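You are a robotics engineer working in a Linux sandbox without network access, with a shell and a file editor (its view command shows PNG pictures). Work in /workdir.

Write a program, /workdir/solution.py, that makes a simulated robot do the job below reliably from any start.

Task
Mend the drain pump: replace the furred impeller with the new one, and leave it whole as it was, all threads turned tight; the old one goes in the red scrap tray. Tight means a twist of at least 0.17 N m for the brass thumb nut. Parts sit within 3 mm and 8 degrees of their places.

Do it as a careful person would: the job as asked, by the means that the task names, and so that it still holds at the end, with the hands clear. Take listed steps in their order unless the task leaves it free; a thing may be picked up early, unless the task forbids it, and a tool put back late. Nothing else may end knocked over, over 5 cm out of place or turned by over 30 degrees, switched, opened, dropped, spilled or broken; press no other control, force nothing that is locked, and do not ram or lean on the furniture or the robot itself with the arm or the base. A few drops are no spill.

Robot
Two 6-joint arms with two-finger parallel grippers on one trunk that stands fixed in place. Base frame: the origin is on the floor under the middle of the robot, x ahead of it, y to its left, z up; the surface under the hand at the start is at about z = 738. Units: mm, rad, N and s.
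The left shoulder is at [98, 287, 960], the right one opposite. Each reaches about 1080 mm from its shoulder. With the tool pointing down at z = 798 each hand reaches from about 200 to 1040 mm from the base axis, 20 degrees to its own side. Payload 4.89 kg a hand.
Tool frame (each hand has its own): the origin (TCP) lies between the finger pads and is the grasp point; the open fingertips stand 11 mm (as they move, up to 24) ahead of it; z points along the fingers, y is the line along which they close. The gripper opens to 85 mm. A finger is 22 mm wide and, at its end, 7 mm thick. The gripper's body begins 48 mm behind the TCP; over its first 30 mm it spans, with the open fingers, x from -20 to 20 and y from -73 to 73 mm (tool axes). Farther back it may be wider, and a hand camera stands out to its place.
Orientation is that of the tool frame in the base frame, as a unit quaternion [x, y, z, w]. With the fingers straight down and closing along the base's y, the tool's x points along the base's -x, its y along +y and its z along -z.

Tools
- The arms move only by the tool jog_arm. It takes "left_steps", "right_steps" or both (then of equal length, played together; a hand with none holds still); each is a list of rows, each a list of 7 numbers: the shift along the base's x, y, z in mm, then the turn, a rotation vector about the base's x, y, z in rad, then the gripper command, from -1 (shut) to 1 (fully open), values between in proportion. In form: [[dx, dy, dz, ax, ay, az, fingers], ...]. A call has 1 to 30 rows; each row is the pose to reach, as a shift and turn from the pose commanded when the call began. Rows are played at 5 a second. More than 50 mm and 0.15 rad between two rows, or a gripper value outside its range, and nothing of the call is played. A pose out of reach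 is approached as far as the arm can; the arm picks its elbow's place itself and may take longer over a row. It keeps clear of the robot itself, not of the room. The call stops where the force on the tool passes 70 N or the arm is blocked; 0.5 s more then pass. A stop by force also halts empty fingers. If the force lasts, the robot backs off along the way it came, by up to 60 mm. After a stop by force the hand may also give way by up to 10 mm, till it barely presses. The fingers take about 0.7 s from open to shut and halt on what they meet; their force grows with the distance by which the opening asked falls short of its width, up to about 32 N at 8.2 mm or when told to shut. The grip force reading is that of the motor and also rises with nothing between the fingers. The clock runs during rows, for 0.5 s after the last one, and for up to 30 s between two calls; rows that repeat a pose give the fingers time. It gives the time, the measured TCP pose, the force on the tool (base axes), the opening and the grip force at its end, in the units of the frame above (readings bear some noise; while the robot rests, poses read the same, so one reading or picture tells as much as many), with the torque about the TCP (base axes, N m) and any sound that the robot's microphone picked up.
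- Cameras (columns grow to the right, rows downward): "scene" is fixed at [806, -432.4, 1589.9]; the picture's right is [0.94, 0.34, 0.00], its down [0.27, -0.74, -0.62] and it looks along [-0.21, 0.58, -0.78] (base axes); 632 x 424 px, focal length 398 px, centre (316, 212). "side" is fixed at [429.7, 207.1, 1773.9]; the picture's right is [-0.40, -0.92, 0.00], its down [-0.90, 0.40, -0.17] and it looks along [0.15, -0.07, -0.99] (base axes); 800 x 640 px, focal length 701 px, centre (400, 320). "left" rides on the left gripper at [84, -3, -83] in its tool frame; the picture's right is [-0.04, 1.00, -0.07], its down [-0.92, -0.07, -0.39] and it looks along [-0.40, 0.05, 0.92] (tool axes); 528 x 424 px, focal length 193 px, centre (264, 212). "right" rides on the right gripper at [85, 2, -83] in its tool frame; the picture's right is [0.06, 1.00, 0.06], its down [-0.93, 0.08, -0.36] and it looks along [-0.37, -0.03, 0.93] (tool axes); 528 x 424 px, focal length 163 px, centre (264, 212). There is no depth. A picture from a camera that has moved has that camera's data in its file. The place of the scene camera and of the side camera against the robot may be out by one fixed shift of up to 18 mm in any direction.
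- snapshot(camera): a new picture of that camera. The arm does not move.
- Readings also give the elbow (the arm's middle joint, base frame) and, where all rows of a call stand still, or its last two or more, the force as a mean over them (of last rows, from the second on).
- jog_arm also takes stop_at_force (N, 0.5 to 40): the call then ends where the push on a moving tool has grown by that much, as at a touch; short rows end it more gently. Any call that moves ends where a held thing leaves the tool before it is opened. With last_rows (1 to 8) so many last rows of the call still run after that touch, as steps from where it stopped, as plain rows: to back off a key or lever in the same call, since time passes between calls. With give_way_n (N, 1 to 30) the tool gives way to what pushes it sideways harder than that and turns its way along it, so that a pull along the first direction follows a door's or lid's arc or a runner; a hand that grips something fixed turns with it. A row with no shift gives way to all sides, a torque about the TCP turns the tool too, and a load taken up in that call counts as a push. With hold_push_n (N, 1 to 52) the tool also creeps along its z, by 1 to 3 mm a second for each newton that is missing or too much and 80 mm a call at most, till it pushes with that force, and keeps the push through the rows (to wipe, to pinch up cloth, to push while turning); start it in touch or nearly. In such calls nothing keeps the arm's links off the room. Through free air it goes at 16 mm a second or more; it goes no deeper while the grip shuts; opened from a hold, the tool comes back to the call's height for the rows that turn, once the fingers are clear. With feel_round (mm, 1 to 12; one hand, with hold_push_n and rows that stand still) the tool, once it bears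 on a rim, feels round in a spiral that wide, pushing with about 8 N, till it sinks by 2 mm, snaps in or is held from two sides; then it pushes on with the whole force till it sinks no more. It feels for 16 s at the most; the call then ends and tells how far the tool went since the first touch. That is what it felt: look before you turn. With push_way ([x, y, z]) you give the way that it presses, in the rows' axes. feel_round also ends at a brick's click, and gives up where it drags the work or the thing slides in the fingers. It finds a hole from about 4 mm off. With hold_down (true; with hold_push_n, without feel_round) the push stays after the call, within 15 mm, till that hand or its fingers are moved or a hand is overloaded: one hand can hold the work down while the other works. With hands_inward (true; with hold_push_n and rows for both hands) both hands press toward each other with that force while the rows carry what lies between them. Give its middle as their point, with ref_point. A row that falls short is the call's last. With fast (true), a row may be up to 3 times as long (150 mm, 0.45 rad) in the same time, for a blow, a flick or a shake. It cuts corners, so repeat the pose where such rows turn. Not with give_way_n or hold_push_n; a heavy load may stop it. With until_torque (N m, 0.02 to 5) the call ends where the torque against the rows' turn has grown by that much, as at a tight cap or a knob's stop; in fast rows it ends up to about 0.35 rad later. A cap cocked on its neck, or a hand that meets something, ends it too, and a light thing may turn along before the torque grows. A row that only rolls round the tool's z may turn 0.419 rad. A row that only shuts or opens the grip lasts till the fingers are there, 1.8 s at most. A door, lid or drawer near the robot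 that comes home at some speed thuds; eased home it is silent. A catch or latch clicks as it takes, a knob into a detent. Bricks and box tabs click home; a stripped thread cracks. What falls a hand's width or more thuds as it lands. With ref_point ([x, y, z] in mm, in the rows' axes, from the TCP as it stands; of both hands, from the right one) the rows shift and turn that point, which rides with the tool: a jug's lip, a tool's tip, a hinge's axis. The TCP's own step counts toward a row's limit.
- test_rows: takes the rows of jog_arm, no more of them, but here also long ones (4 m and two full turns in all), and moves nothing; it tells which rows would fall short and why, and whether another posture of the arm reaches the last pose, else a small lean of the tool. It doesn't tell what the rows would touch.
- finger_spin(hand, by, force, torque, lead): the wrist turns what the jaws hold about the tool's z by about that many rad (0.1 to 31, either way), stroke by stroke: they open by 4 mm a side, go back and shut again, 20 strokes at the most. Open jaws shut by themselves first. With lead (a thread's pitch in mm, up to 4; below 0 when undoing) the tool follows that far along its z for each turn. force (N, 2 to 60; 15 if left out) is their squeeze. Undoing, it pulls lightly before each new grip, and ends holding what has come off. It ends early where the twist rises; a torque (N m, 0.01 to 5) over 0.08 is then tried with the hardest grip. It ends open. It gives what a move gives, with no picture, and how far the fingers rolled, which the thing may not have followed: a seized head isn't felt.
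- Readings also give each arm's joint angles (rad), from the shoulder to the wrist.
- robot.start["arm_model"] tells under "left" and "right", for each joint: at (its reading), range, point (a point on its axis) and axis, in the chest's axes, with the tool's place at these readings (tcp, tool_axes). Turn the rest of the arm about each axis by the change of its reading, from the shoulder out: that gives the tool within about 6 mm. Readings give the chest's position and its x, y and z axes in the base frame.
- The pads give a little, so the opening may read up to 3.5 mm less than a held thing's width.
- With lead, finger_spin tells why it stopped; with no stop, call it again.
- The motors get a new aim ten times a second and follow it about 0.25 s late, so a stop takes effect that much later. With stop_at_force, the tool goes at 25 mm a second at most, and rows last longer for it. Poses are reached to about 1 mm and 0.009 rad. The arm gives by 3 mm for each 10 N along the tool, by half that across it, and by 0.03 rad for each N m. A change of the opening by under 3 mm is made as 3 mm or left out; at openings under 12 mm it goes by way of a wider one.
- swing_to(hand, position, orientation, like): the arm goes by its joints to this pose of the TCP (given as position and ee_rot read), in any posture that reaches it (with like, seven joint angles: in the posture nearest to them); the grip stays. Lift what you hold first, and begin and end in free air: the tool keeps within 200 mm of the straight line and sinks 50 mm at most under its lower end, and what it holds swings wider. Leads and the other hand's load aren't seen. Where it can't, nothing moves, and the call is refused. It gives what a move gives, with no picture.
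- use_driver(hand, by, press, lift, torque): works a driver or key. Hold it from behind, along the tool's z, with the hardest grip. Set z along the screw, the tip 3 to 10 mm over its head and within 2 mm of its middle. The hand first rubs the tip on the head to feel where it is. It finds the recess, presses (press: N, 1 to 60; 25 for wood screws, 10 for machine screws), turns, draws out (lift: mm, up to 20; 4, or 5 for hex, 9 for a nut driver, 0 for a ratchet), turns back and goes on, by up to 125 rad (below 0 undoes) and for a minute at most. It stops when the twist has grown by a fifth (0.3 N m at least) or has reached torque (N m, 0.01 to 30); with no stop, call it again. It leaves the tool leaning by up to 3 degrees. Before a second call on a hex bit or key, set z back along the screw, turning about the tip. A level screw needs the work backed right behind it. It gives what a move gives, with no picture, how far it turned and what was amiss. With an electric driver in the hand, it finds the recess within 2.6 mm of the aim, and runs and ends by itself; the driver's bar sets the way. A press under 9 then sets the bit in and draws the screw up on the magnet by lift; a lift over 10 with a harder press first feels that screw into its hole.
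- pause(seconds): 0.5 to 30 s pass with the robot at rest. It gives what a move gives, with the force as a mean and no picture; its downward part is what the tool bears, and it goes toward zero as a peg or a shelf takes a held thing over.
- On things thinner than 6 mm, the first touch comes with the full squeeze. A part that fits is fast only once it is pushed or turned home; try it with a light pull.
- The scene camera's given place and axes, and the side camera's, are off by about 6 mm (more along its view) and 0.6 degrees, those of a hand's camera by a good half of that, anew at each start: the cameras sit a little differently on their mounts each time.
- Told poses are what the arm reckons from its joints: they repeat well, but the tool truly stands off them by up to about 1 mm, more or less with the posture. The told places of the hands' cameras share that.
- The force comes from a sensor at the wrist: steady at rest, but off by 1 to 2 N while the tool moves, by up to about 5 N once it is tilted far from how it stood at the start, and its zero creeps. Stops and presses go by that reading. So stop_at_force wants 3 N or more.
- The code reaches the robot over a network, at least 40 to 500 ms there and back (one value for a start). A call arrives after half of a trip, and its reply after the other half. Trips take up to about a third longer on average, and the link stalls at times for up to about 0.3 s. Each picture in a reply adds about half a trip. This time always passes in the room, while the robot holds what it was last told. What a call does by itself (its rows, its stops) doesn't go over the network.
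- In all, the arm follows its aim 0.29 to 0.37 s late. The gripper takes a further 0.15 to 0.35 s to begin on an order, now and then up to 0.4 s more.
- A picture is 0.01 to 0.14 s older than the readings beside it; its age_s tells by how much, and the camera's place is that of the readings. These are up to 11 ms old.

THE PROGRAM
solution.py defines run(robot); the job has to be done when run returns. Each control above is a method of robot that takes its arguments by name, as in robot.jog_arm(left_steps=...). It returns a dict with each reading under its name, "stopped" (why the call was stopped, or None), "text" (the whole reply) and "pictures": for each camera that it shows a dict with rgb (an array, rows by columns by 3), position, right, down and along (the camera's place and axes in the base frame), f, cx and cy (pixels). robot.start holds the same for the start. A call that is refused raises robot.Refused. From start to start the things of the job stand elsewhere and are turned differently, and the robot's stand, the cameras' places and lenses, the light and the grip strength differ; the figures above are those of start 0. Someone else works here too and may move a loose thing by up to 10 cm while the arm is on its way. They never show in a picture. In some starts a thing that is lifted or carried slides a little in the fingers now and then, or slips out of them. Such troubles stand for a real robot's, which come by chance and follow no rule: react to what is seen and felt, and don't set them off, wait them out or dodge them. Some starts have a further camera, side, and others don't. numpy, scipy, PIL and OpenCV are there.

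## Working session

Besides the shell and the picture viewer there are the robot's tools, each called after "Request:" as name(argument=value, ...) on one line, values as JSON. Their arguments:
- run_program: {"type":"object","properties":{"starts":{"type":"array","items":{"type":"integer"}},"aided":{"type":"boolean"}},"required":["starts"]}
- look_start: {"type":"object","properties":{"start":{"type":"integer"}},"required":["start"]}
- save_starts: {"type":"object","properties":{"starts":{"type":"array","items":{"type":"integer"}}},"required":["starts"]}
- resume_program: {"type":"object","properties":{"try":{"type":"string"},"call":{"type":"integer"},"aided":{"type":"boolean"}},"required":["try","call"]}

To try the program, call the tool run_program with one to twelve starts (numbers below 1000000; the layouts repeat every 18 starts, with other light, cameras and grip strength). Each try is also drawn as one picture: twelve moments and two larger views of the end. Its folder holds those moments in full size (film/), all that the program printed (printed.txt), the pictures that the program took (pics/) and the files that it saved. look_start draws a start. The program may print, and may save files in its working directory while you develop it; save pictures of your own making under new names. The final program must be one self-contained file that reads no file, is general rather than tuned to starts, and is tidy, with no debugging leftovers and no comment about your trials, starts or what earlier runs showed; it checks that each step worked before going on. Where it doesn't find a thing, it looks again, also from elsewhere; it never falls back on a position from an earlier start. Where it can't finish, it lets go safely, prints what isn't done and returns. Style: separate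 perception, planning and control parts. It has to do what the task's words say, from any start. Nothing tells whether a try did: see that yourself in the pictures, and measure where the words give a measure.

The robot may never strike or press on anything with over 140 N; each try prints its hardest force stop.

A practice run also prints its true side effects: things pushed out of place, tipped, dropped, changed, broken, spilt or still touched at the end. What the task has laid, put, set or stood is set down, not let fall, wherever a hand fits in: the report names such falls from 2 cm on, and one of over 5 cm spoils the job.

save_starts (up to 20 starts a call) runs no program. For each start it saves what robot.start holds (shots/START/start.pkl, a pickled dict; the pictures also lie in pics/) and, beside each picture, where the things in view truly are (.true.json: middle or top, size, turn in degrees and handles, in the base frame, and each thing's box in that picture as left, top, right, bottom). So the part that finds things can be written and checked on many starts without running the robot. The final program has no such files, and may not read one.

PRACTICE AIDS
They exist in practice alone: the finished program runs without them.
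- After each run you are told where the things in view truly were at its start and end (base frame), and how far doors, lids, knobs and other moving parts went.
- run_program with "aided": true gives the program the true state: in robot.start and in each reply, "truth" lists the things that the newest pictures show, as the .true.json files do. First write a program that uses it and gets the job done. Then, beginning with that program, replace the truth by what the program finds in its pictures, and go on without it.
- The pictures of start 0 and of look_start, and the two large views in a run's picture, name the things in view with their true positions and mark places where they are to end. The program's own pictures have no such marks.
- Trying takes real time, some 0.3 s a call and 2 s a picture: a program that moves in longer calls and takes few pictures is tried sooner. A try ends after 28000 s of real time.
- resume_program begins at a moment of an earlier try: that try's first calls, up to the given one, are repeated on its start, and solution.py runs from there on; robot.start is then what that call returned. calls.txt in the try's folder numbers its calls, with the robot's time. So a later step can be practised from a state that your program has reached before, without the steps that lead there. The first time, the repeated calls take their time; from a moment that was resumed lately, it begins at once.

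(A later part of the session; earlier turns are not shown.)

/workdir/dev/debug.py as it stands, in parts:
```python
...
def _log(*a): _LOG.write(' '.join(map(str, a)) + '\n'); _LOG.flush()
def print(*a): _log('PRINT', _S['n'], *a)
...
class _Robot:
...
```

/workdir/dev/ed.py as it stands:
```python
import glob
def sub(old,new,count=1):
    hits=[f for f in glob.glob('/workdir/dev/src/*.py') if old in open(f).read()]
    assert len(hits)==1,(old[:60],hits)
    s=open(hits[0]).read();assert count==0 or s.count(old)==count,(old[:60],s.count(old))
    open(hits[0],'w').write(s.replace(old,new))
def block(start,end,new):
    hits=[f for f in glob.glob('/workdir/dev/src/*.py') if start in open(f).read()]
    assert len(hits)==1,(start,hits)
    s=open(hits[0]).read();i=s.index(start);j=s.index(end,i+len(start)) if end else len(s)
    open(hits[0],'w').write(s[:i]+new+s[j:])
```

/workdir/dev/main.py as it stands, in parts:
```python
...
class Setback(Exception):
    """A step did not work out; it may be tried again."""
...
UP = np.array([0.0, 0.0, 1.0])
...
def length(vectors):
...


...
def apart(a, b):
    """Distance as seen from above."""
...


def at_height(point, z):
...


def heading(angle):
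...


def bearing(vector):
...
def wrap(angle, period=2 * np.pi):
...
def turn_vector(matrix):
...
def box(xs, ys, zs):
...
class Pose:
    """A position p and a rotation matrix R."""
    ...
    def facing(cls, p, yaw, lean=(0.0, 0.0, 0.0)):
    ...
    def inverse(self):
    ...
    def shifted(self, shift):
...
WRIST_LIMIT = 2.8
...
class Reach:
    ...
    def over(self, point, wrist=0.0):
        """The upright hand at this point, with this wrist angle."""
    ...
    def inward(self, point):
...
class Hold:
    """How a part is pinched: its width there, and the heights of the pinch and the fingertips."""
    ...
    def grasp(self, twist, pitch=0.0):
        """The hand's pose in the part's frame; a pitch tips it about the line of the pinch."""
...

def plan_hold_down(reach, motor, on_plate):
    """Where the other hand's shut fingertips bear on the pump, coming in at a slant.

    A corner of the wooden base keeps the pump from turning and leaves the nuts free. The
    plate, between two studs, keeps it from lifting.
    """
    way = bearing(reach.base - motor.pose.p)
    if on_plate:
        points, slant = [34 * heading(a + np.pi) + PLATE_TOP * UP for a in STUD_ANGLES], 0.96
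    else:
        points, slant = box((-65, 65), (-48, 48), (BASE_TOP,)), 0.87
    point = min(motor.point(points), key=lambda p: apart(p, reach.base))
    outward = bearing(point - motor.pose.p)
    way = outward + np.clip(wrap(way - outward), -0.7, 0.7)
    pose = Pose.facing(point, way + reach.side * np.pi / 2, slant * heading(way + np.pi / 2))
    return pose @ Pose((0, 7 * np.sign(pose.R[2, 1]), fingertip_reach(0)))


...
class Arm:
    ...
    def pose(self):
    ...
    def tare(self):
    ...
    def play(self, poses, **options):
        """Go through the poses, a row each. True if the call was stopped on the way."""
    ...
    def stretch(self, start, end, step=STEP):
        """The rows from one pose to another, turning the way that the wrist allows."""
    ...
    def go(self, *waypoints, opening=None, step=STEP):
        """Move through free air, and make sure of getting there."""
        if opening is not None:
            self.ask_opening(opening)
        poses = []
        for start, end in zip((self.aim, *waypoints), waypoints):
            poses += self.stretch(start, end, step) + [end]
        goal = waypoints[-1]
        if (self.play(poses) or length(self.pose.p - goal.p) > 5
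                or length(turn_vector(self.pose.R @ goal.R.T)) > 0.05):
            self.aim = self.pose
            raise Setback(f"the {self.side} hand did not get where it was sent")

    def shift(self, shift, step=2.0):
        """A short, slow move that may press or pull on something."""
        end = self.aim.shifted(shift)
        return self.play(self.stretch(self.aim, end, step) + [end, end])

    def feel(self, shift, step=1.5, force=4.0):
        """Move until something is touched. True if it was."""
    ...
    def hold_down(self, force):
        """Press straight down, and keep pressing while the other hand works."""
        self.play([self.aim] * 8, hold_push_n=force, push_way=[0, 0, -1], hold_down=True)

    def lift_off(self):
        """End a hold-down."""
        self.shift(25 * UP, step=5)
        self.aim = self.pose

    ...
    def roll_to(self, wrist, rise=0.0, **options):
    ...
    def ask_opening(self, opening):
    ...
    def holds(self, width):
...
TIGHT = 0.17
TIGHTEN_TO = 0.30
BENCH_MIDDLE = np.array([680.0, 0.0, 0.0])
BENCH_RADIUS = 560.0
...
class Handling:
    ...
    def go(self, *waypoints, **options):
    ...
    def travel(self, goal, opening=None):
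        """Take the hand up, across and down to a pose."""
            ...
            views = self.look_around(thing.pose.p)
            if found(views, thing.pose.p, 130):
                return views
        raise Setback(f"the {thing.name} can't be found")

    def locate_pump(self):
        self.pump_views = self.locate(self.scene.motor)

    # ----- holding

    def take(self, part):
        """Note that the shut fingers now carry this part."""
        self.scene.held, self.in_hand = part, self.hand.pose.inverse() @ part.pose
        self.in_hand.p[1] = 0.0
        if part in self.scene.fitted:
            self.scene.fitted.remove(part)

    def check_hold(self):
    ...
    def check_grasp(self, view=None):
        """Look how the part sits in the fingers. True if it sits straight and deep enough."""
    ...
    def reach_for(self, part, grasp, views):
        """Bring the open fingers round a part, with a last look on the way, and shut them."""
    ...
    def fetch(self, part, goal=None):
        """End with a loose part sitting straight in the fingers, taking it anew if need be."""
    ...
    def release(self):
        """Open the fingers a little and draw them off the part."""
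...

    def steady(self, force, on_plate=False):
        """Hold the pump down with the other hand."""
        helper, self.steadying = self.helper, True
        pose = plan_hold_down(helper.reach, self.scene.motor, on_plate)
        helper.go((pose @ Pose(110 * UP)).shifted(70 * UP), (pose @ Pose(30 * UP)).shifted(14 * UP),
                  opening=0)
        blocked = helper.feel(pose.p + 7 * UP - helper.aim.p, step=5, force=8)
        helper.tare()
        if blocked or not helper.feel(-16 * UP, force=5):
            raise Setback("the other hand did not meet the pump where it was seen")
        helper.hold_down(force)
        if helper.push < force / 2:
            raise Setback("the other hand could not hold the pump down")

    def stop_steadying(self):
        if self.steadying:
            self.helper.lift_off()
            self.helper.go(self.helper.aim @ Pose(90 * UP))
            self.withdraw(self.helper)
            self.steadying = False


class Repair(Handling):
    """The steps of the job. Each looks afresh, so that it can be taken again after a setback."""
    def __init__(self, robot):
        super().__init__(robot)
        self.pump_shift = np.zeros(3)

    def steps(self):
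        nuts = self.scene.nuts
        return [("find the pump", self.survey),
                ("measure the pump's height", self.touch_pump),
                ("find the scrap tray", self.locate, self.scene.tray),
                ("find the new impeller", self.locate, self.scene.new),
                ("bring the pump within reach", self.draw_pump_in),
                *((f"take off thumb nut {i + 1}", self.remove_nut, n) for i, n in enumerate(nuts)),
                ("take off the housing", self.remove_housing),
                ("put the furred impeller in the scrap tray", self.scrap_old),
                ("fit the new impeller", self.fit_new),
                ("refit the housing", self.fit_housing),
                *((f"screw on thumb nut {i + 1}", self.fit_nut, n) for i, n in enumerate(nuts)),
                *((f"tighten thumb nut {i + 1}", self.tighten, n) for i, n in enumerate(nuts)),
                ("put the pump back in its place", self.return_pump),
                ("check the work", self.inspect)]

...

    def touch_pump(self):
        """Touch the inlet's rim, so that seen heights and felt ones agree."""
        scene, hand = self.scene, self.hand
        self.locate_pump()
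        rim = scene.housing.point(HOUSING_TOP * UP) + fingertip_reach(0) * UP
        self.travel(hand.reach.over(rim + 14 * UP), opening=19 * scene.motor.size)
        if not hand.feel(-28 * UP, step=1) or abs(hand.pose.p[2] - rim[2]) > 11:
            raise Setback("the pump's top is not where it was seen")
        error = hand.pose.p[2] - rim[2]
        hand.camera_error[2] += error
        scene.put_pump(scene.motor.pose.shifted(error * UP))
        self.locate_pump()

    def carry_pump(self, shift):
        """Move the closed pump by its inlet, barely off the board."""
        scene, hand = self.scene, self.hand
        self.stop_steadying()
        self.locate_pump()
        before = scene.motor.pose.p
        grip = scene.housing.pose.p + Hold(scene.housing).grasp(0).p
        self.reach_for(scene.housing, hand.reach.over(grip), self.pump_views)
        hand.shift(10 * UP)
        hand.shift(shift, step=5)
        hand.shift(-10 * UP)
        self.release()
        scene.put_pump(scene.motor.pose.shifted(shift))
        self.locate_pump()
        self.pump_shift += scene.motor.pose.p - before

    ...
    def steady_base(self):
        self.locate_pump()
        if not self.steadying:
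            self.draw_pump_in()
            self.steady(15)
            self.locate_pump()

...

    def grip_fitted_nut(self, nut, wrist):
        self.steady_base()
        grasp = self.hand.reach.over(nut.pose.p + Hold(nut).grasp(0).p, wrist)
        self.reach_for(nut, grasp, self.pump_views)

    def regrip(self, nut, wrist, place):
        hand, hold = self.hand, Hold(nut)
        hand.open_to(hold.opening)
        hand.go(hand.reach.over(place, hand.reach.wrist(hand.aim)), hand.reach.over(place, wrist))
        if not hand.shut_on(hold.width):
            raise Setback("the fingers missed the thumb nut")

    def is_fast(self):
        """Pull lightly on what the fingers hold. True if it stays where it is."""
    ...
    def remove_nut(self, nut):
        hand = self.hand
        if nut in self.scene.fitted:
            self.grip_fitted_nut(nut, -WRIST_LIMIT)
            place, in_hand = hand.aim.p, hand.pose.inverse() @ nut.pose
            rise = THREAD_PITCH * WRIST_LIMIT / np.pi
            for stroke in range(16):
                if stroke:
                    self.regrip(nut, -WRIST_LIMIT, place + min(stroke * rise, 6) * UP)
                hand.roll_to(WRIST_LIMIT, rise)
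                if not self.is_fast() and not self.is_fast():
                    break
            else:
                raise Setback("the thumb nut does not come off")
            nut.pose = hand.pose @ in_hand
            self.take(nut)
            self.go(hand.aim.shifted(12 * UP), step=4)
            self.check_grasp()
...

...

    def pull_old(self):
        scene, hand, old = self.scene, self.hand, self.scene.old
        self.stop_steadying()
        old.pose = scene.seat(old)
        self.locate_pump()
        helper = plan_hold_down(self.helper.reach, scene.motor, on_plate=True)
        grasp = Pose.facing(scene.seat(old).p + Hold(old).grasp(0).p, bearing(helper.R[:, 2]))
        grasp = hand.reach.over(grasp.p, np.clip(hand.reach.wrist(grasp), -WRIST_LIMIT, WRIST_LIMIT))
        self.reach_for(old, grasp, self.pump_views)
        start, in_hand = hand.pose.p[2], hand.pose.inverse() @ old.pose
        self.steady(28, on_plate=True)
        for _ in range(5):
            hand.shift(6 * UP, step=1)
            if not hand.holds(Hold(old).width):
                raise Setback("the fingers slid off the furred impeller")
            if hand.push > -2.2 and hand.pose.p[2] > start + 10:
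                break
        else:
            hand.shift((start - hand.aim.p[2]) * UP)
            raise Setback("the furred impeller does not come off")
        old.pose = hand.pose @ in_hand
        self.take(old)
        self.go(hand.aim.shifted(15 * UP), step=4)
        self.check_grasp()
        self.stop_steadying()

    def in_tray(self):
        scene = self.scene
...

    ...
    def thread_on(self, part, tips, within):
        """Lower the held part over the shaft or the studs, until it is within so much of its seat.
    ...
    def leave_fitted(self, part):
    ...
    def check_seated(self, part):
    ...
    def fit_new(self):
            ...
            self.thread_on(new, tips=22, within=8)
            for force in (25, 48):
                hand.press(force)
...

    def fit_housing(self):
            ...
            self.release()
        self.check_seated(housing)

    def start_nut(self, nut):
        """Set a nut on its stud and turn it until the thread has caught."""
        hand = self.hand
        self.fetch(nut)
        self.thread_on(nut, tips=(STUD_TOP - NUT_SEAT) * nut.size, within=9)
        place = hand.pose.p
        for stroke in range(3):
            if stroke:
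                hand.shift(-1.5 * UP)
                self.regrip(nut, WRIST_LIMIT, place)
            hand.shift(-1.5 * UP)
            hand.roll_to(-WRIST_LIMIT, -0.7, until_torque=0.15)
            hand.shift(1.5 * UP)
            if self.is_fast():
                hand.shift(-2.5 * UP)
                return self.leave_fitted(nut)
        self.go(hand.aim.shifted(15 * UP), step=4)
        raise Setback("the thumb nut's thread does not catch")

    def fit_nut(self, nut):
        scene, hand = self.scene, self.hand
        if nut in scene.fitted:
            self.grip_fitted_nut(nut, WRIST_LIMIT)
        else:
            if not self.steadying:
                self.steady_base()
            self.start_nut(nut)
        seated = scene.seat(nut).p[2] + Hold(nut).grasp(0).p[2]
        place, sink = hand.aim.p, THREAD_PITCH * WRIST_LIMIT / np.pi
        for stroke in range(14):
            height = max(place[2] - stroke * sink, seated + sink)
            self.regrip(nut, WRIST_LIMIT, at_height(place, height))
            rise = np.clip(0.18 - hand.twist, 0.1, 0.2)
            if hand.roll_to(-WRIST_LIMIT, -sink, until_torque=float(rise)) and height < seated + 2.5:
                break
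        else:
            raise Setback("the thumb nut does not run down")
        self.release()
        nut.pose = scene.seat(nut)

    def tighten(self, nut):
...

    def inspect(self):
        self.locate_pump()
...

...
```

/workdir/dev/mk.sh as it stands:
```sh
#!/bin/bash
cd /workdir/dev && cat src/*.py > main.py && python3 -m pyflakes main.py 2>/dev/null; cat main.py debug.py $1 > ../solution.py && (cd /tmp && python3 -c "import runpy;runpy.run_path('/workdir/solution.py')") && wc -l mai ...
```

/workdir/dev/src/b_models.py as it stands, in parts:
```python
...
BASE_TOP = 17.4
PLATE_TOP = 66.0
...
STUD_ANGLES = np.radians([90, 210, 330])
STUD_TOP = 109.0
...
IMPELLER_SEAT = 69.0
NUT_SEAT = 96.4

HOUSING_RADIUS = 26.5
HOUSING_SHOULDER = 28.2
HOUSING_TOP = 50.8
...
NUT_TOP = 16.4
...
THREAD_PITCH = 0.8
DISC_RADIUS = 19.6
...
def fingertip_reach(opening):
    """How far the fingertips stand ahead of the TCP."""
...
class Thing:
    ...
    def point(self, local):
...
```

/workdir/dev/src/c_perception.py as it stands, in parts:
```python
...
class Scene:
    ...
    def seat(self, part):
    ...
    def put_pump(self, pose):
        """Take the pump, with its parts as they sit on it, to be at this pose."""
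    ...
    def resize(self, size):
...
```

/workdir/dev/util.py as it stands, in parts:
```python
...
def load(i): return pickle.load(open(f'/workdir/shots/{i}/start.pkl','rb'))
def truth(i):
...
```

```bash
cd /workdir/dev && cat > resume.py <<'E'


def restore(robot, run, n, fitted=None, steadying=False):
    import glob
    s0 = pickle.load(open('/workdir/shots/0/start.pkl', 'rb'))
    robot.start.setdefault('arm_model', s0['arm_model'])
    _S['job'] = job = Repair(_Robot(robot)); _S['n'] = n
    fs = [f for f in sorted(glob.glob(f'/workdir/runs/{run}/v_*.pkl')) if int(f[-8:-4]) > n]
    p = next(q for q in (pickle.load(open(f, 'rb')) for f in fs) if 'err' in q)
    sc = job.scene; job.hand.camera_error[:] = p['err']; sc.fitted = []
    pool = [sc.motor, sc.tray, *sc.seats]
    for name, P, R, k, fit_, held in p['things']:
        t = next(x for x in pool if x.name == name); pool.remove(t)
        t.pose, t.size = Pose(P, R), k
        if fit_: sc.fitted.append(t)
    sc.resize(sc.motor.size)
    for a in (job.hand, job.helper): a.ask_opening(a.opening)
    job.steadying = bool(job.helper.pose.tilt > 0.3)
    return job
def guarded(f):
    def run(robot):
        import builtins
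        try: f(robot)
        except Exception: _log('PRINT CRASH', traceback.format_exc()); builtins.print(traceback.format_exc())
        builtins.print(''.join(l[6:200].rstrip() + '\n' for l in open('log.txt') if l.startswith('PRINT'))[-2500:])
    return run
def probe(job, nut):
    hand = job.hand
    top = nut.point(NUT_TOP * UP) + fingertip_reach(0) * UP
    job.travel(hand.reach.over(top + 9 * UP), opening=0)
    hand.feel(-14 * UP, step=0.7, force=5); z = hand.pose.p[2]
    hand.go(hand.aim.shifted(20 * UP))
    return round(z - fingertip_reach(0) - NUT_TOP * nut.size, 2)
def probe_ear(job, i):
    hand, h = job.hand, job.scene.housing
    top = h.point(HOUSING_TOP * UP) + fingertip_reach(0) * UP
    job.travel(hand.reach.over(top + 9 * UP), opening=19 * h.size)
    hand.feel(-14 * UP, step=0.7, force=5); z = hand.pose.p[2]
    hand.go(hand.aim.shifted(20 * UP))
    return round(z - fingertip_reach(0), 2)
def curve(job, nut, by, step, limit):
    hand = job.hand; out = []
    job.reach_for(nut, hand.reach.over(nut.pose.p + Hold(nut).grasp(0).p, 2.8), job.pump_views)
    for w in np.arange(2.8 - step, 2.79 - by, -step):
        hand.roll_to(w); out.append(round(100 * hand.twist))
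        if hand.twist > limit: break
    job.release()
    return out
def truths():
    return [(x['name'][-7:], x['foot_top_z'][0], x['tilt']) for x in _S['truth'] if 'nut' in x['name'] or 'housing' in x['name']]
E
cat > x1.py <<'E'
@guarded
def run(robot):
    job = restore(robot, '015_start4', N0); job.steady_base(); nuts = job.scene.nuts
    print('z', [probe(job, n) for n in nuts], probe_ear(job, 0), truths())
    done = set()
    for r in range(5):
        for i, n in enumerate(nuts):
            if i in done: continue
            c = curve(job, n, 2.4, 0.15, 0.5); print(i, c)
            if c[-1] > 50: done.add(i)
        if len(done) == 3: break
    print('z', [probe(job, n) for n in nuts], probe_ear(job, 0), truths())
E
grep STEP ../runs/015_start4/log.txt | sed -n 6p; N=$(grep "STEP.*remove_nut" ../runs/015_start4/log.txt | head -1 | cut -d' ' -f2); sed -i "s/N0/$N/" x1.py; ./mk.sh "resume.py x1.py"; sed -n "$((N-1)),$((N+2))p" ../runs/015_start4/calls.txt | cut -c1-150
```

```text
STEP 40 t99 remove_nut
1679 main.py
39 98.9 s jog_arm
40 99.4 s snapshot
41 104.6 s jog_arm
42 105.1 s snapshot
```

Request:
resume_program(try="015_start4", call=39, aided=true)

```text
start 4: the program ran to its end; ended at 262 s after 73 calls; force stops 0; side effects: drain motor is still touched; picture: runs/016_start4/film.png
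truly, at the start (base frame, mm): pump motor middle [748.0, -5.0, 801.0], turned -97.0 degrees; pump housing middle [748.0, -5.0, 841.0], turned -97.0 degrees; new impeller middle [571.0, 44.0, 752.0], turned -136.0 degrees; brass thumb nut middle [797.0, -11.0, 855.0], turned -97.0 degrees; brass thumb nut middle [728.0, 40.0, 855.0], turned -97.0 degrees; brass thumb nut middle [718.0, -45.0, 855.0], turned -97.0 degrees; furred impeller middle [748.0, -5.0, 829.0], turned -97.0 degrees; drain scrap top [680.0, -172.0, 747.0], turned -40.0 degrees; red scrap tray middle [680.0, -172.0, 756.0], turned -40.0 degrees
truly, at the end (base frame, mm): pump motor middle [749.0, -6.0, 801.0], turned -97.0 degrees; pump housing middle [749.0, -6.0, 841.0], turned -97.0 degrees; new impeller middle [570.0, 44.0, 752.0], turned -136.0 degrees; brass thumb nut middle [798.0, -12.0, 855.0], turned -131.0 degrees; brass thumb nut middle [729.0, 40.0, 855.0], turned -122.0 degrees; brass thumb nut middle [718.0, -45.0, 855.0], turned -122.0 degrees; furred impeller middle [749.0, -6.0, 829.0], turned -97.0 degrees; drain scrap top [680.0, -172.0, 747.0], turned -40.0 degrees; red scrap tray middle [680.0, -172.0, 756.0], turned -40.0 degrees; drain pump work board middle [734.0, 25.0, 737.0], turned -94.0 degrees; drain pump leaflet middle [1002.0, -14.0, 864.0], turned -94.0 degrees
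64 z [np.float64(845.36), np.float64(845.56), np.float64(845.56)] 867.5 [('housing', 814.0, 0), ('umb nut', 846.0, 0), ('umb nut', 846.0, 0), ('umb nut', 846.0, 0)]
76 0 [24, 32, 48, 58]
88 1 [31, 38, 54]
100 2 [20, 36, 51]
113 z [np.float64(845.46), np.float64(845.56), np.float64(845.46)] 867.2 [('housing', 814.0, 0), ('umb nut', 846.0, 0), ('umb nut', 846.0, 0), ('umb nut', 846.0, 0)]
```

```bash
cd /workdir/dev && sed -i "s/'015_start4', 40/'015_start4', 729/; s/range(5)/range(8)/" x1.py && sed -i 's/return round(z - fingertip_reach(0) - NUT_TOP \* nut.size, 2)/return round(float(z - fingertip_reach(0) - NUT_TOP * nut.size), 2)/' resume.py && ./mk.sh "resume.py x1.py"
```

```text
1679 main.py
```

Request:
resume_program(try="015_start4", call=729, aided=true)

```text
start 4: the program ran to its end; ended at 1792 s after 123 calls; force stops 0; side effects: drain motor is still touched; picture: runs/017_start4/film.png
truly, at the start (base frame, mm): pump motor middle [748.0, -5.0, 801.0], turned -97.0 degrees; pump housing middle [748.0, -5.0, 841.0], turned -97.0 degrees; new impeller middle [571.0, 44.0, 752.0], turned -136.0 degrees; brass thumb nut middle [797.0, -11.0, 855.0], turned -97.0 degrees; brass thumb nut middle [728.0, 40.0, 855.0], turned -97.0 degrees; brass thumb nut middle [718.0, -45.0, 855.0], turned -97.0 degrees; furred impeller middle [748.0, -5.0, 829.0], turned -97.0 degrees; drain scrap top [680.0, -172.0, 747.0], turned -40.0 degrees; red scrap tray middle [680.0, -172.0, 756.0], turned -40.0 degrees
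truly, at the end (base frame, mm): pump motor middle [750.0, -5.0, 801.0], turned -98.0 degrees; pump housing middle [750.0, -5.0, 841.0], turned -98.0 degrees; new impeller middle [750.0, -5.0, 829.0], turned 173.0 degrees; brass thumb nut middle [799.0, -12.0, 854.0], turned -103.0 degrees; brass thumb nut middle [731.0, 40.0, 855.0], turned -100.0 degrees; brass thumb nut middle [720.0, -45.0, 855.0], turned -68.0 degrees; furred impeller middle [675.0, -165.0, 759.0], turned 17.0 degrees; drain scrap top [681.0, -171.0, 747.0], turned -40.0 degrees; red scrap tray middle [681.0, -171.0, 756.0], turned -40.0 degrees; drain pump work board middle [735.0, 25.0, 737.0], turned -94.0 degrees; drain pump leaflet middle [1002.0, -14.0, 864.0], turned -94.0 degrees
745 z [845.16, 846.36, 845.96] 867.4 [('housing', 813.0, 1), ('umb nut', 845.0, 1), ('umb nut', 847.0, 0), ('umb nut', 846.0, 0)]
754 0 [99]
779 1 [17, 20, 23, 21, 21, 22, 20, 21, 23, 24, 23, 26, 27, 29, 24, 26]
804 2 [31, 33, 25, 28, 30, 38, 33, 15, 32, 35, 37, 32, 43, 45, 44, 65]
829 1 [31, 26, 34, 29, 30, 33, 40, 38, 40, 37, 41, 36, 35, 42, 47, 42]
839 1 [56]
852 z [845.26, 845.66, 845.66] 867.3 [('housing', 814.0, 0), ('umb nut', 845.0, 0), ('umb nut', 846.0, 0), ('umb nut', 846.0, 0)]
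```

```bash
cd /workdir/dev && cat > x2.py <<'E'
@guarded
def run(robot):
    job = restore(robot, '015_start4', 357); job.steady_base(); nuts = job.scene.nuts; hand = job.hand
    print('housing', probe_ear(job, 0))
    for n in nuts:
        job.start_nut(n); place = hand.aim.p
        for s in range(3):
            job.regrip(n, 2.8, place - s * 0.713 * UP); hand.roll_to(-2.8, -0.713, until_torque=0.15)
        job.release(); n.pose = n.pose.shifted(-2 * UP)
    job.locate_pump()
    print('seen', [round(float(n.pose.p[2]), 2) for n in nuts])
    print('z', [probe(job, n) for n in nuts], probe_ear(job, 0), truths())
    done = set()
    for r in range(7):
        for i, n in enumerate(nuts):
            if i in done: continue
            c = curve(job, n, 4.0, 0.4 if r < 2 else 0.2, 0.45); print(i, c)
            if c[-1] > 45: done.add(i)
        job.locate_pump(); print('seen', [round(float(n.pose.p[2]), 2) for n in nuts], truths())
        if len(done) == 3: break
    print('z', [probe(job, n) for n in nuts], probe_ear(job, 0), truths())
E
./mk.sh "resume.py x2.py"
```

```text
1679 main.py
```

Request:
resume_program(try="015_start4", call=357, aided=true)

```text
start 4: the program ran to its end; ended at 1691 s after 420 calls; force stops 0; side effects: drain motor is still touched; picture: runs/018_start4/film.png
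truly, at the start (base frame, mm): pump motor middle [748.0, -5.0, 801.0], turned -97.0 degrees; pump housing middle [748.0, -5.0, 841.0], turned -97.0 degrees; new impeller middle [571.0, 44.0, 752.0], turned -136.0 degrees; brass thumb nut middle [797.0, -11.0, 855.0], turned -97.0 degrees; brass thumb nut middle [728.0, 40.0, 855.0], turned -97.0 degrees; brass thumb nut middle [718.0, -45.0, 855.0], turned -97.0 degrees; furred impeller middle [748.0, -5.0, 829.0], turned -97.0 degrees; drain scrap top [680.0, -172.0, 747.0], turned -40.0 degrees; red scrap tray middle [680.0, -172.0, 756.0], turned -40.0 degrees
truly, at the end (base frame, mm): pump motor middle [748.0, -4.0, 801.0], turned -96.0 degrees; pump housing middle [749.0, -4.0, 841.0], turned -96.0 degrees; new impeller middle [748.0, -4.0, 829.0], turned 174.0 degrees; brass thumb nut middle [798.0, -9.0, 855.0], turned 153.0 degrees; brass thumb nut middle [728.0, 41.0, 855.0], turned 127.0 degrees; brass thumb nut middle [719.0, -44.0, 855.0], turned 112.0 degrees; furred impeller middle [675.0, -165.0, 759.0], turned 17.0 degrees; drain scrap top [681.0, -172.0, 747.0], turned -40.0 degrees; red scrap tray middle [681.0, -172.0, 756.0], turned -40.0 degrees; drain pump work board middle [735.0, 25.0, 737.0], turned -94.0 degrees; drain pump leaflet middle [1002.0, -14.0, 864.0], turned -94.0 degrees
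372 housing 867.5
498 seen [846.37, 846.04, 846.86]
510 z [847.16, 847.16, 847.06] 867.4 [('housing', 814.0, 0), ('umb nut', 847.0, 0), ('umb nut', 847.0, 0), ('umb nut', 847.0, 0)]
528 0 [0, -2, -2, -1, -2, -1, -1, -1, -1, -1]
546 1 [1, 2, 2, 1, 2, 2, 3, 2, 2, 2]
565 2 [1, 1, 1, 1, 0, 1, 1, 0, 1, 2]
569 seen [845.92, 845.46, 846.34] [('housing', 814.0, 0), ('umb nut', 847.0, 0), ('umb nut', 847.0, 0), ('umb nut', 847.0, 0)]
587 0 [2, 2, 1, 3, 2, 2, 1, 2, 1, 1]
606 1 [1, 1, 1, 2, 0, 1, 1, 1, 1, 1]
625 2 [1, 1, 0, -1, 0, 1, 0, 0, -1, -1]
629 seen [845.53, 844.98, 846.03] [('housing', 814.0, 0), ('umb nut', 846.0, 0), ('umb nut', 846.0, 0), ('umb nut', 846.0, 0)]
657 0 [2, 0, 2, 1, 1, 0, 2, 1, 0, 0, 1, 1, 1, 1, 0, 0, 0, 1, 0, 1]
686 1 [1, 2, 2, 1, 2, 1, 2, 1, 1, 1, 2, 1, 1, 1, 1, 1, 2, 1, 1, 1]
715 2 [2, 1, 1, 1, 2, 1, 2, 2, 2, 1, 2, 1, 2, 2, 1, 1, 2, 1, 1, 1]
720 seen [844.67, 844.18, 845.42] [('housing', 814.0, 0), ('umb nut', 846.0, 0), ('umb nut', 846.0, 0), ('umb nut', 846.0, 0)]
733 0 [5, 8, 25, 27, 57]
746 1 [21, 27, 37, 49]
760 2 [14, 20, 38, 45, 63]
765 seen [845.07, 844.61, 845.63] [('housing', 814.0, 0), ('umb nut', 846.0, 0), ('umb nut', 846.0, 0), ('umb nut', 846.0, 0)]
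777 z [845.36, 845.56, 845.36] 867.4 [('housing', 814.0, 0), ('umb nut', 846.0, 0), ('umb nut', 846.0, 0), ('umb nut', 846.0, 0)]
```

```bash
cd /workdir/dev && python3 - <<'E'
from ed import *
from util import truth
print([(truth(s)['furred impeller'][0]['size'],truth(s)['new impeller'][0]['size'],truth(s)['brass thumb nut'][0]['size'],truth(s)['pump motor'][0]['size'][0]) for s in (0,1,6,10,13) if 'furred impeller' in truth(s)])
sub('''NUT_SEAT = 96.4
''','''NUT_SEAT = 96.4
NUT_UNDER_RIM = 4.1
''')
block('def plan_hold_down(',None,'''def slanted(point, way, slant, twist):
    """A pose at a point, whose wrist leans over towards a bearing."""
    return Pose.facing(point, way + twist, slant * heading(way + np.pi / 2))


def plan_corner_hold(reach, motor):
    """Shut fingertips on a corner of the base, which keep the pump from turning: (pose, opening)."""
    corners = motor.point(box((-65, 65), (-48, 48), (BASE_TOP,)))
    point = min(corners, key=lambda corner: apart(corner, reach.base))
    outward = bearing(point - motor.pose.p)
    way = outward + np.clip(wrap(bearing(reach.inward(point)) - outward), -0.7, 0.7)
    pose = slanted(point, way, 0.87, reach.side * np.pi / 2)
    return pose @ Pose((0, 7 * np.sign(pose.R[2, 1]), fingertip_reach(0))), 0.0


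def plan_straddle(reach, motor):
    """Fingertips on the plate at both sides of the impeller, which keep the pump from lifting.

    They come in from over a stud, as there is no room between two. Gives (pose, opening).
    """
    easy = bearing(reach.inward(motor.pose.p)) - 0.45 * reach.side
    off = wrap(motor.pose.yaw + STUD_ANGLES[0] - easy, 2 * np.pi / len(STUD_ANGLES))
    way = easy + off - np.clip(off, -0.15, 0.15)
    opening = 2 * DISC_RADIUS * motor.size + 11
    pose = slanted(motor.point(PLATE_TOP * UP) + 13 * heading(way), way, 0.85, np.pi)
    return pose @ Pose((11, 0, fingertip_reach(opening))), opening


''')
block('    def steady(self, force, on_plate=False):','    def stop_steadying','''    def steady(self, plan, force):
        """Hold the pump down with the other hand."""
        helper, self.steadying = self.helper, True
        pose, opening = plan(helper.reach, self.scene.motor)
        helper.go((pose @ Pose(110 * UP)).shifted(70 * UP), (pose @ Pose(30 * UP)).shifted(10 * UP),
                  opening=opening)
        blocked = helper.feel(pose.p + 5 * UP - helper.aim.p, step=5, force=8)
        helper.tare()
        if blocked or not helper.feel(-14 * UP, force=5):
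            raise Setback("the other hand did not meet the pump where it was seen")
        helper.hold_down(force)
        if helper.push < force / 2:
            raise Setback("the other hand could not hold the pump down")

''')
sub('self.steady(15)','self.steady(plan_corner_hold, 15)')
sub('''        self.shift(25 * UP, step=5)
        self.aim = self.pose''','''        self.shift((8 + max(self.push, 0) / 1.6) * UP, step=5)
        self.aim = self.pose''')
sub('''        self.play([self.aim] * 8, hold_push_n=force''','''        self.play([self.aim] * 10, hold_push_n=force''')
block('        poses = []\n        for start, end in zip((self.aim','    def shift(self','''        poses, goal = [], waypoints[-1]
        for start, end in zip((self.aim, *waypoints), waypoints):
            poses += self.stretch(start, end, step) + [end]
        for _ in range(2):
            if self.play(poses):
                break
            miss, twist = length(self.pose.p - goal.p), length(turn_vector(self.pose.R @ goal.R.T))
            if miss < 2.5 and twist < 0.025:
                return
            self.aim = self.pose
            poses = self.stretch(self.aim, goal, step) + [goal]
        raise Setback(f"the {self.side} hand did not get where it was sent")

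''')
block('    def touch_pump(self):','    def carry_pump','''    def touch_rim(self):
        """The height of the fitted housing's inlet, as felt."""
        housing = self.scene.housing
        return self.touch(housing.point(HOUSING_TOP * UP), 19 * housing.size)

    def touch_pump(self):
        """Make seen heights and felt ones agree."""
        scene = self.scene
        self.locate_pump()
        error = self.touch_rim() - scene.housing.point(HOUSING_TOP * UP)[2]
        self.hand.camera_error[2] += error
        scene.put_pump(scene.motor.pose.shifted(error * UP))
        self.locate_pump()

''')
sub('''    # ----- holding
''','''    def touch(self, top, opening):
        """Feel with the fingertips for the height of a top that has been seen."""
        hand, tips = self.hand, fingertip_reach(0)
        self.travel(hand.reach.over(top + (tips + 12) * UP), opening)
        touched = hand.feel(-24 * UP, step=1, force=5)
        height = hand.pose.p[2] - tips
        hand.go(hand.aim.shifted(12 * UP))
        if not touched or abs(height - top[2]) > 10:
            raise Setback("the pump is not where it was seen")
        return height

    # ----- holding
''')
block('    def pull_old(self):','    def in_tray','''    def pull_old(self):
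        scene, hand, old = self.scene, self.hand, self.scene.old
        self.stop_steadying()
        old.pose = scene.seat(old)
        self.locate_pump()
        straddle, _ = plan_straddle(self.helper.reach, scene.motor)
        grasp = Pose.facing(scene.seat(old).p + Hold(old).grasp(0).p, bearing(straddle.R[:, 2]))
        grasp = hand.reach.over(grasp.p, np.clip(hand.reach.wrist(grasp), -WRIST_LIMIT, WRIST_LIMIT))
        self.reach_for(old, grasp, self.pump_views)
        start, in_hand = hand.pose.p[2], hand.pose.inverse() @ old.pose
        self.steady(plan_straddle, 50)
        while hand.push < -2.2 or hand.pose.p[2] < start + 10:
            if hand.push < -54 or hand.aim.p[2] > start + 45:
                hand.shift((start - hand.aim.p[2]) * UP)
                raise Setback("the furred impeller does not come off")
            stopped = hand.shift(5 * UP, step=1)
            if stopped or not hand.holds(Hold(old).width):
                raise Setback("the fingers slid off the furred impeller")
        old.pose = hand.pose @ in_hand
        self.take(old)
        self.go(hand.aim.shifted(15 * UP), step=4)
        self.check_grasp()
        self.stop_steadying()

''')
sub('''        self.check_seated(housing)
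''','''        self.check_seated(housing)
        self.rim = self.touch_rim()
''')
sub('''        self.pump_shift = np.zeros(3)
''','''        self.pump_shift = np.zeros(3)
        self.rim = None
''')
block('    def start_nut(self, nut):','    def inspect','''    def start_nut(self, nut):
        """Set a nut on its stud and turn it until the thread has caught."""
        hand = self.hand
        if nut in self.scene.fitted:
            return
        if not self.steadying:
            self.steady_base()
        self.fetch(nut)
        self.thread_on(nut, tips=(STUD_TOP - NUT_SEAT) * nut.size, within=9)
        place = hand.pose.p
        for stroke in range(3):
            if stroke:
                hand.shift(-1.5 * UP)
                self.regrip(nut, WRIST_LIMIT, place)
            hand.shift(-1.5 * UP)
            hand.roll_to(-WRIST_LIMIT, -0.7, until_torque=0.15)
            hand.shift(1.5 * UP)
            if self.is_fast():
                hand.shift(-2.5 * UP)
                self.leave_fitted(nut)
                return self.release()
        self.go(hand.aim.shifted(15 * UP), step=4)
        raise Setback("the thumb nut's thread does not catch")

    def run_down(self, nut):
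        """Screw a nut down to just short of the housing; one alone would pull it askew."""
        hand, lead = self.hand, THREAD_PITCH * nut.size / (2 * np.pi)
        self.steady_base()
        for _ in range(6):
            gap = self.touch(nut.point(NUT_TOP * UP), 0) - self.rim + NUT_UNDER_RIM * nut.size
            angle = (0.85 * gap - 0.05) / lead
            if angle < 1:
                return
            strokes = int(angle / (2 * WRIST_LIMIT)) + 1
            swing = angle / strokes
            nut.pose = Pose(at_height(nut.pose.p, self.scene.seat(nut).p[2] + gap))
            self.grip_fitted_nut(nut, swing / 2)
            for stroke in range(strokes):
                if stroke:
                    self.regrip(nut, swing / 2, hand.aim.p)
                snug = hand.roll_to(-swing / 2, -lead * swing, until_torque=0.2)
                nut.pose = nut.pose.shifted(-lead * swing * UP)
                if snug:
                    break
            self.release()
            if gap < 1.5:
                return
        raise Setback("the thumb nut does not run down")

    def twist_up(self, nut, torque):
        """Turn a nut in small steps until the wrist measures this torque. Gives the angle."""
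        hand, wrists = self.hand, np.linspace(2.0, -2.0, 28)
        self.grip_fitted_nut(nut, wrists[0])
        for stroke in range(4):
            if stroke:
                self.regrip(nut, wrists[0], hand.aim.p)
            for wrist in wrists[1:]:
                hand.roll_to(wrist)
                if hand.twist >= torque:
                    self.release()
                    return stroke * np.ptp(wrists) + wrists[0] - wrist
        raise Setback("the thumb nut does not get tight")

    def tighten(self):
        """Tighten the nuts in turn, round after round, until none of them yields any more."""
        self.steady_base()
        for nut in self.scene.nuts:
            self.twist_up(nut, 0.7 * TIGHT)
        for _ in range(4):
            if max([self.twist_up(nut, 2 * TIGHT) for nut in self.scene.nuts]) < 1.0:
                return
        raise Setback("the thumb nuts don't stay tight")

''')
block('    def grip_fitted_nut','    def regrip','''    def grip_fitted_nut(self, nut, wrist):
        grasp = self.hand.reach.over(nut.pose.p + Hold(nut).grasp(0).p, wrist)
        self.reach_for(nut, grasp, self.pump_views)

''')
sub('''        if nut in self.scene.fitted:
            self.grip_fitted_nut(nut, -WRIST_LIMIT)''','''        if nut in self.scene.fitted:
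            self.steady_base()
            self.grip_fitted_nut(nut, -WRIST_LIMIT)''')
sub('''                *((f"screw on thumb nut {i + 1}", self.fit_nut, n) for i, n in enumerate(nuts)),
                *((f"tighten thumb nut {i + 1}", self.tighten, n) for i, n in enumerate(nuts)),
''','''                *((f"start thumb nut {i + 1}", self.start_nut, n) for i, n in enumerate(nuts)),
                *((f"screw down thumb nut {i + 1}", self.run_down, n) for i, n in enumerate(nuts)),
                ("tighten the thumb nuts", self.tighten),
''')
sub('TIGHTEN_TO = 0.30\n','')
E
./mk.sh
```

```text
[([39.0, 39.0, 24.0], [39.0, 39.0, 24.0], [23.0, 23.0, 17.0], 158.0), ([41.0, 41.0, 26.0], [41.0, 41.0, 26.0], [25.0, 25.0, 18.0], 167.0), ([42.0, 42.0, 26.0], [42.0, 42.0, 26.0], [25.0, 25.0, 18.0], 169.0), ([39.0, 39.0, 24.0], [39.0, 39.0, 24.0], [23.0, 23.0, 17.0], 158.0), ([42.0, 42.0, 26.0], [42.0, 42.0, 26.0], [25.0, 25.0, 18.0], 170.0)]
1725 main.py
```

```bash
cd /workdir/dev && python3 - <<'E'
from ed import *
sub('''        self.steady_base()
        for _ in range(6):
            gap =''','''        for _ in range(6):
            self.steady_base()
            gap =''')
sub('for force in (25, 48):','for force in (25, 45, 60):')
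E
./mk.sh
```

```text
1725 main.py
```

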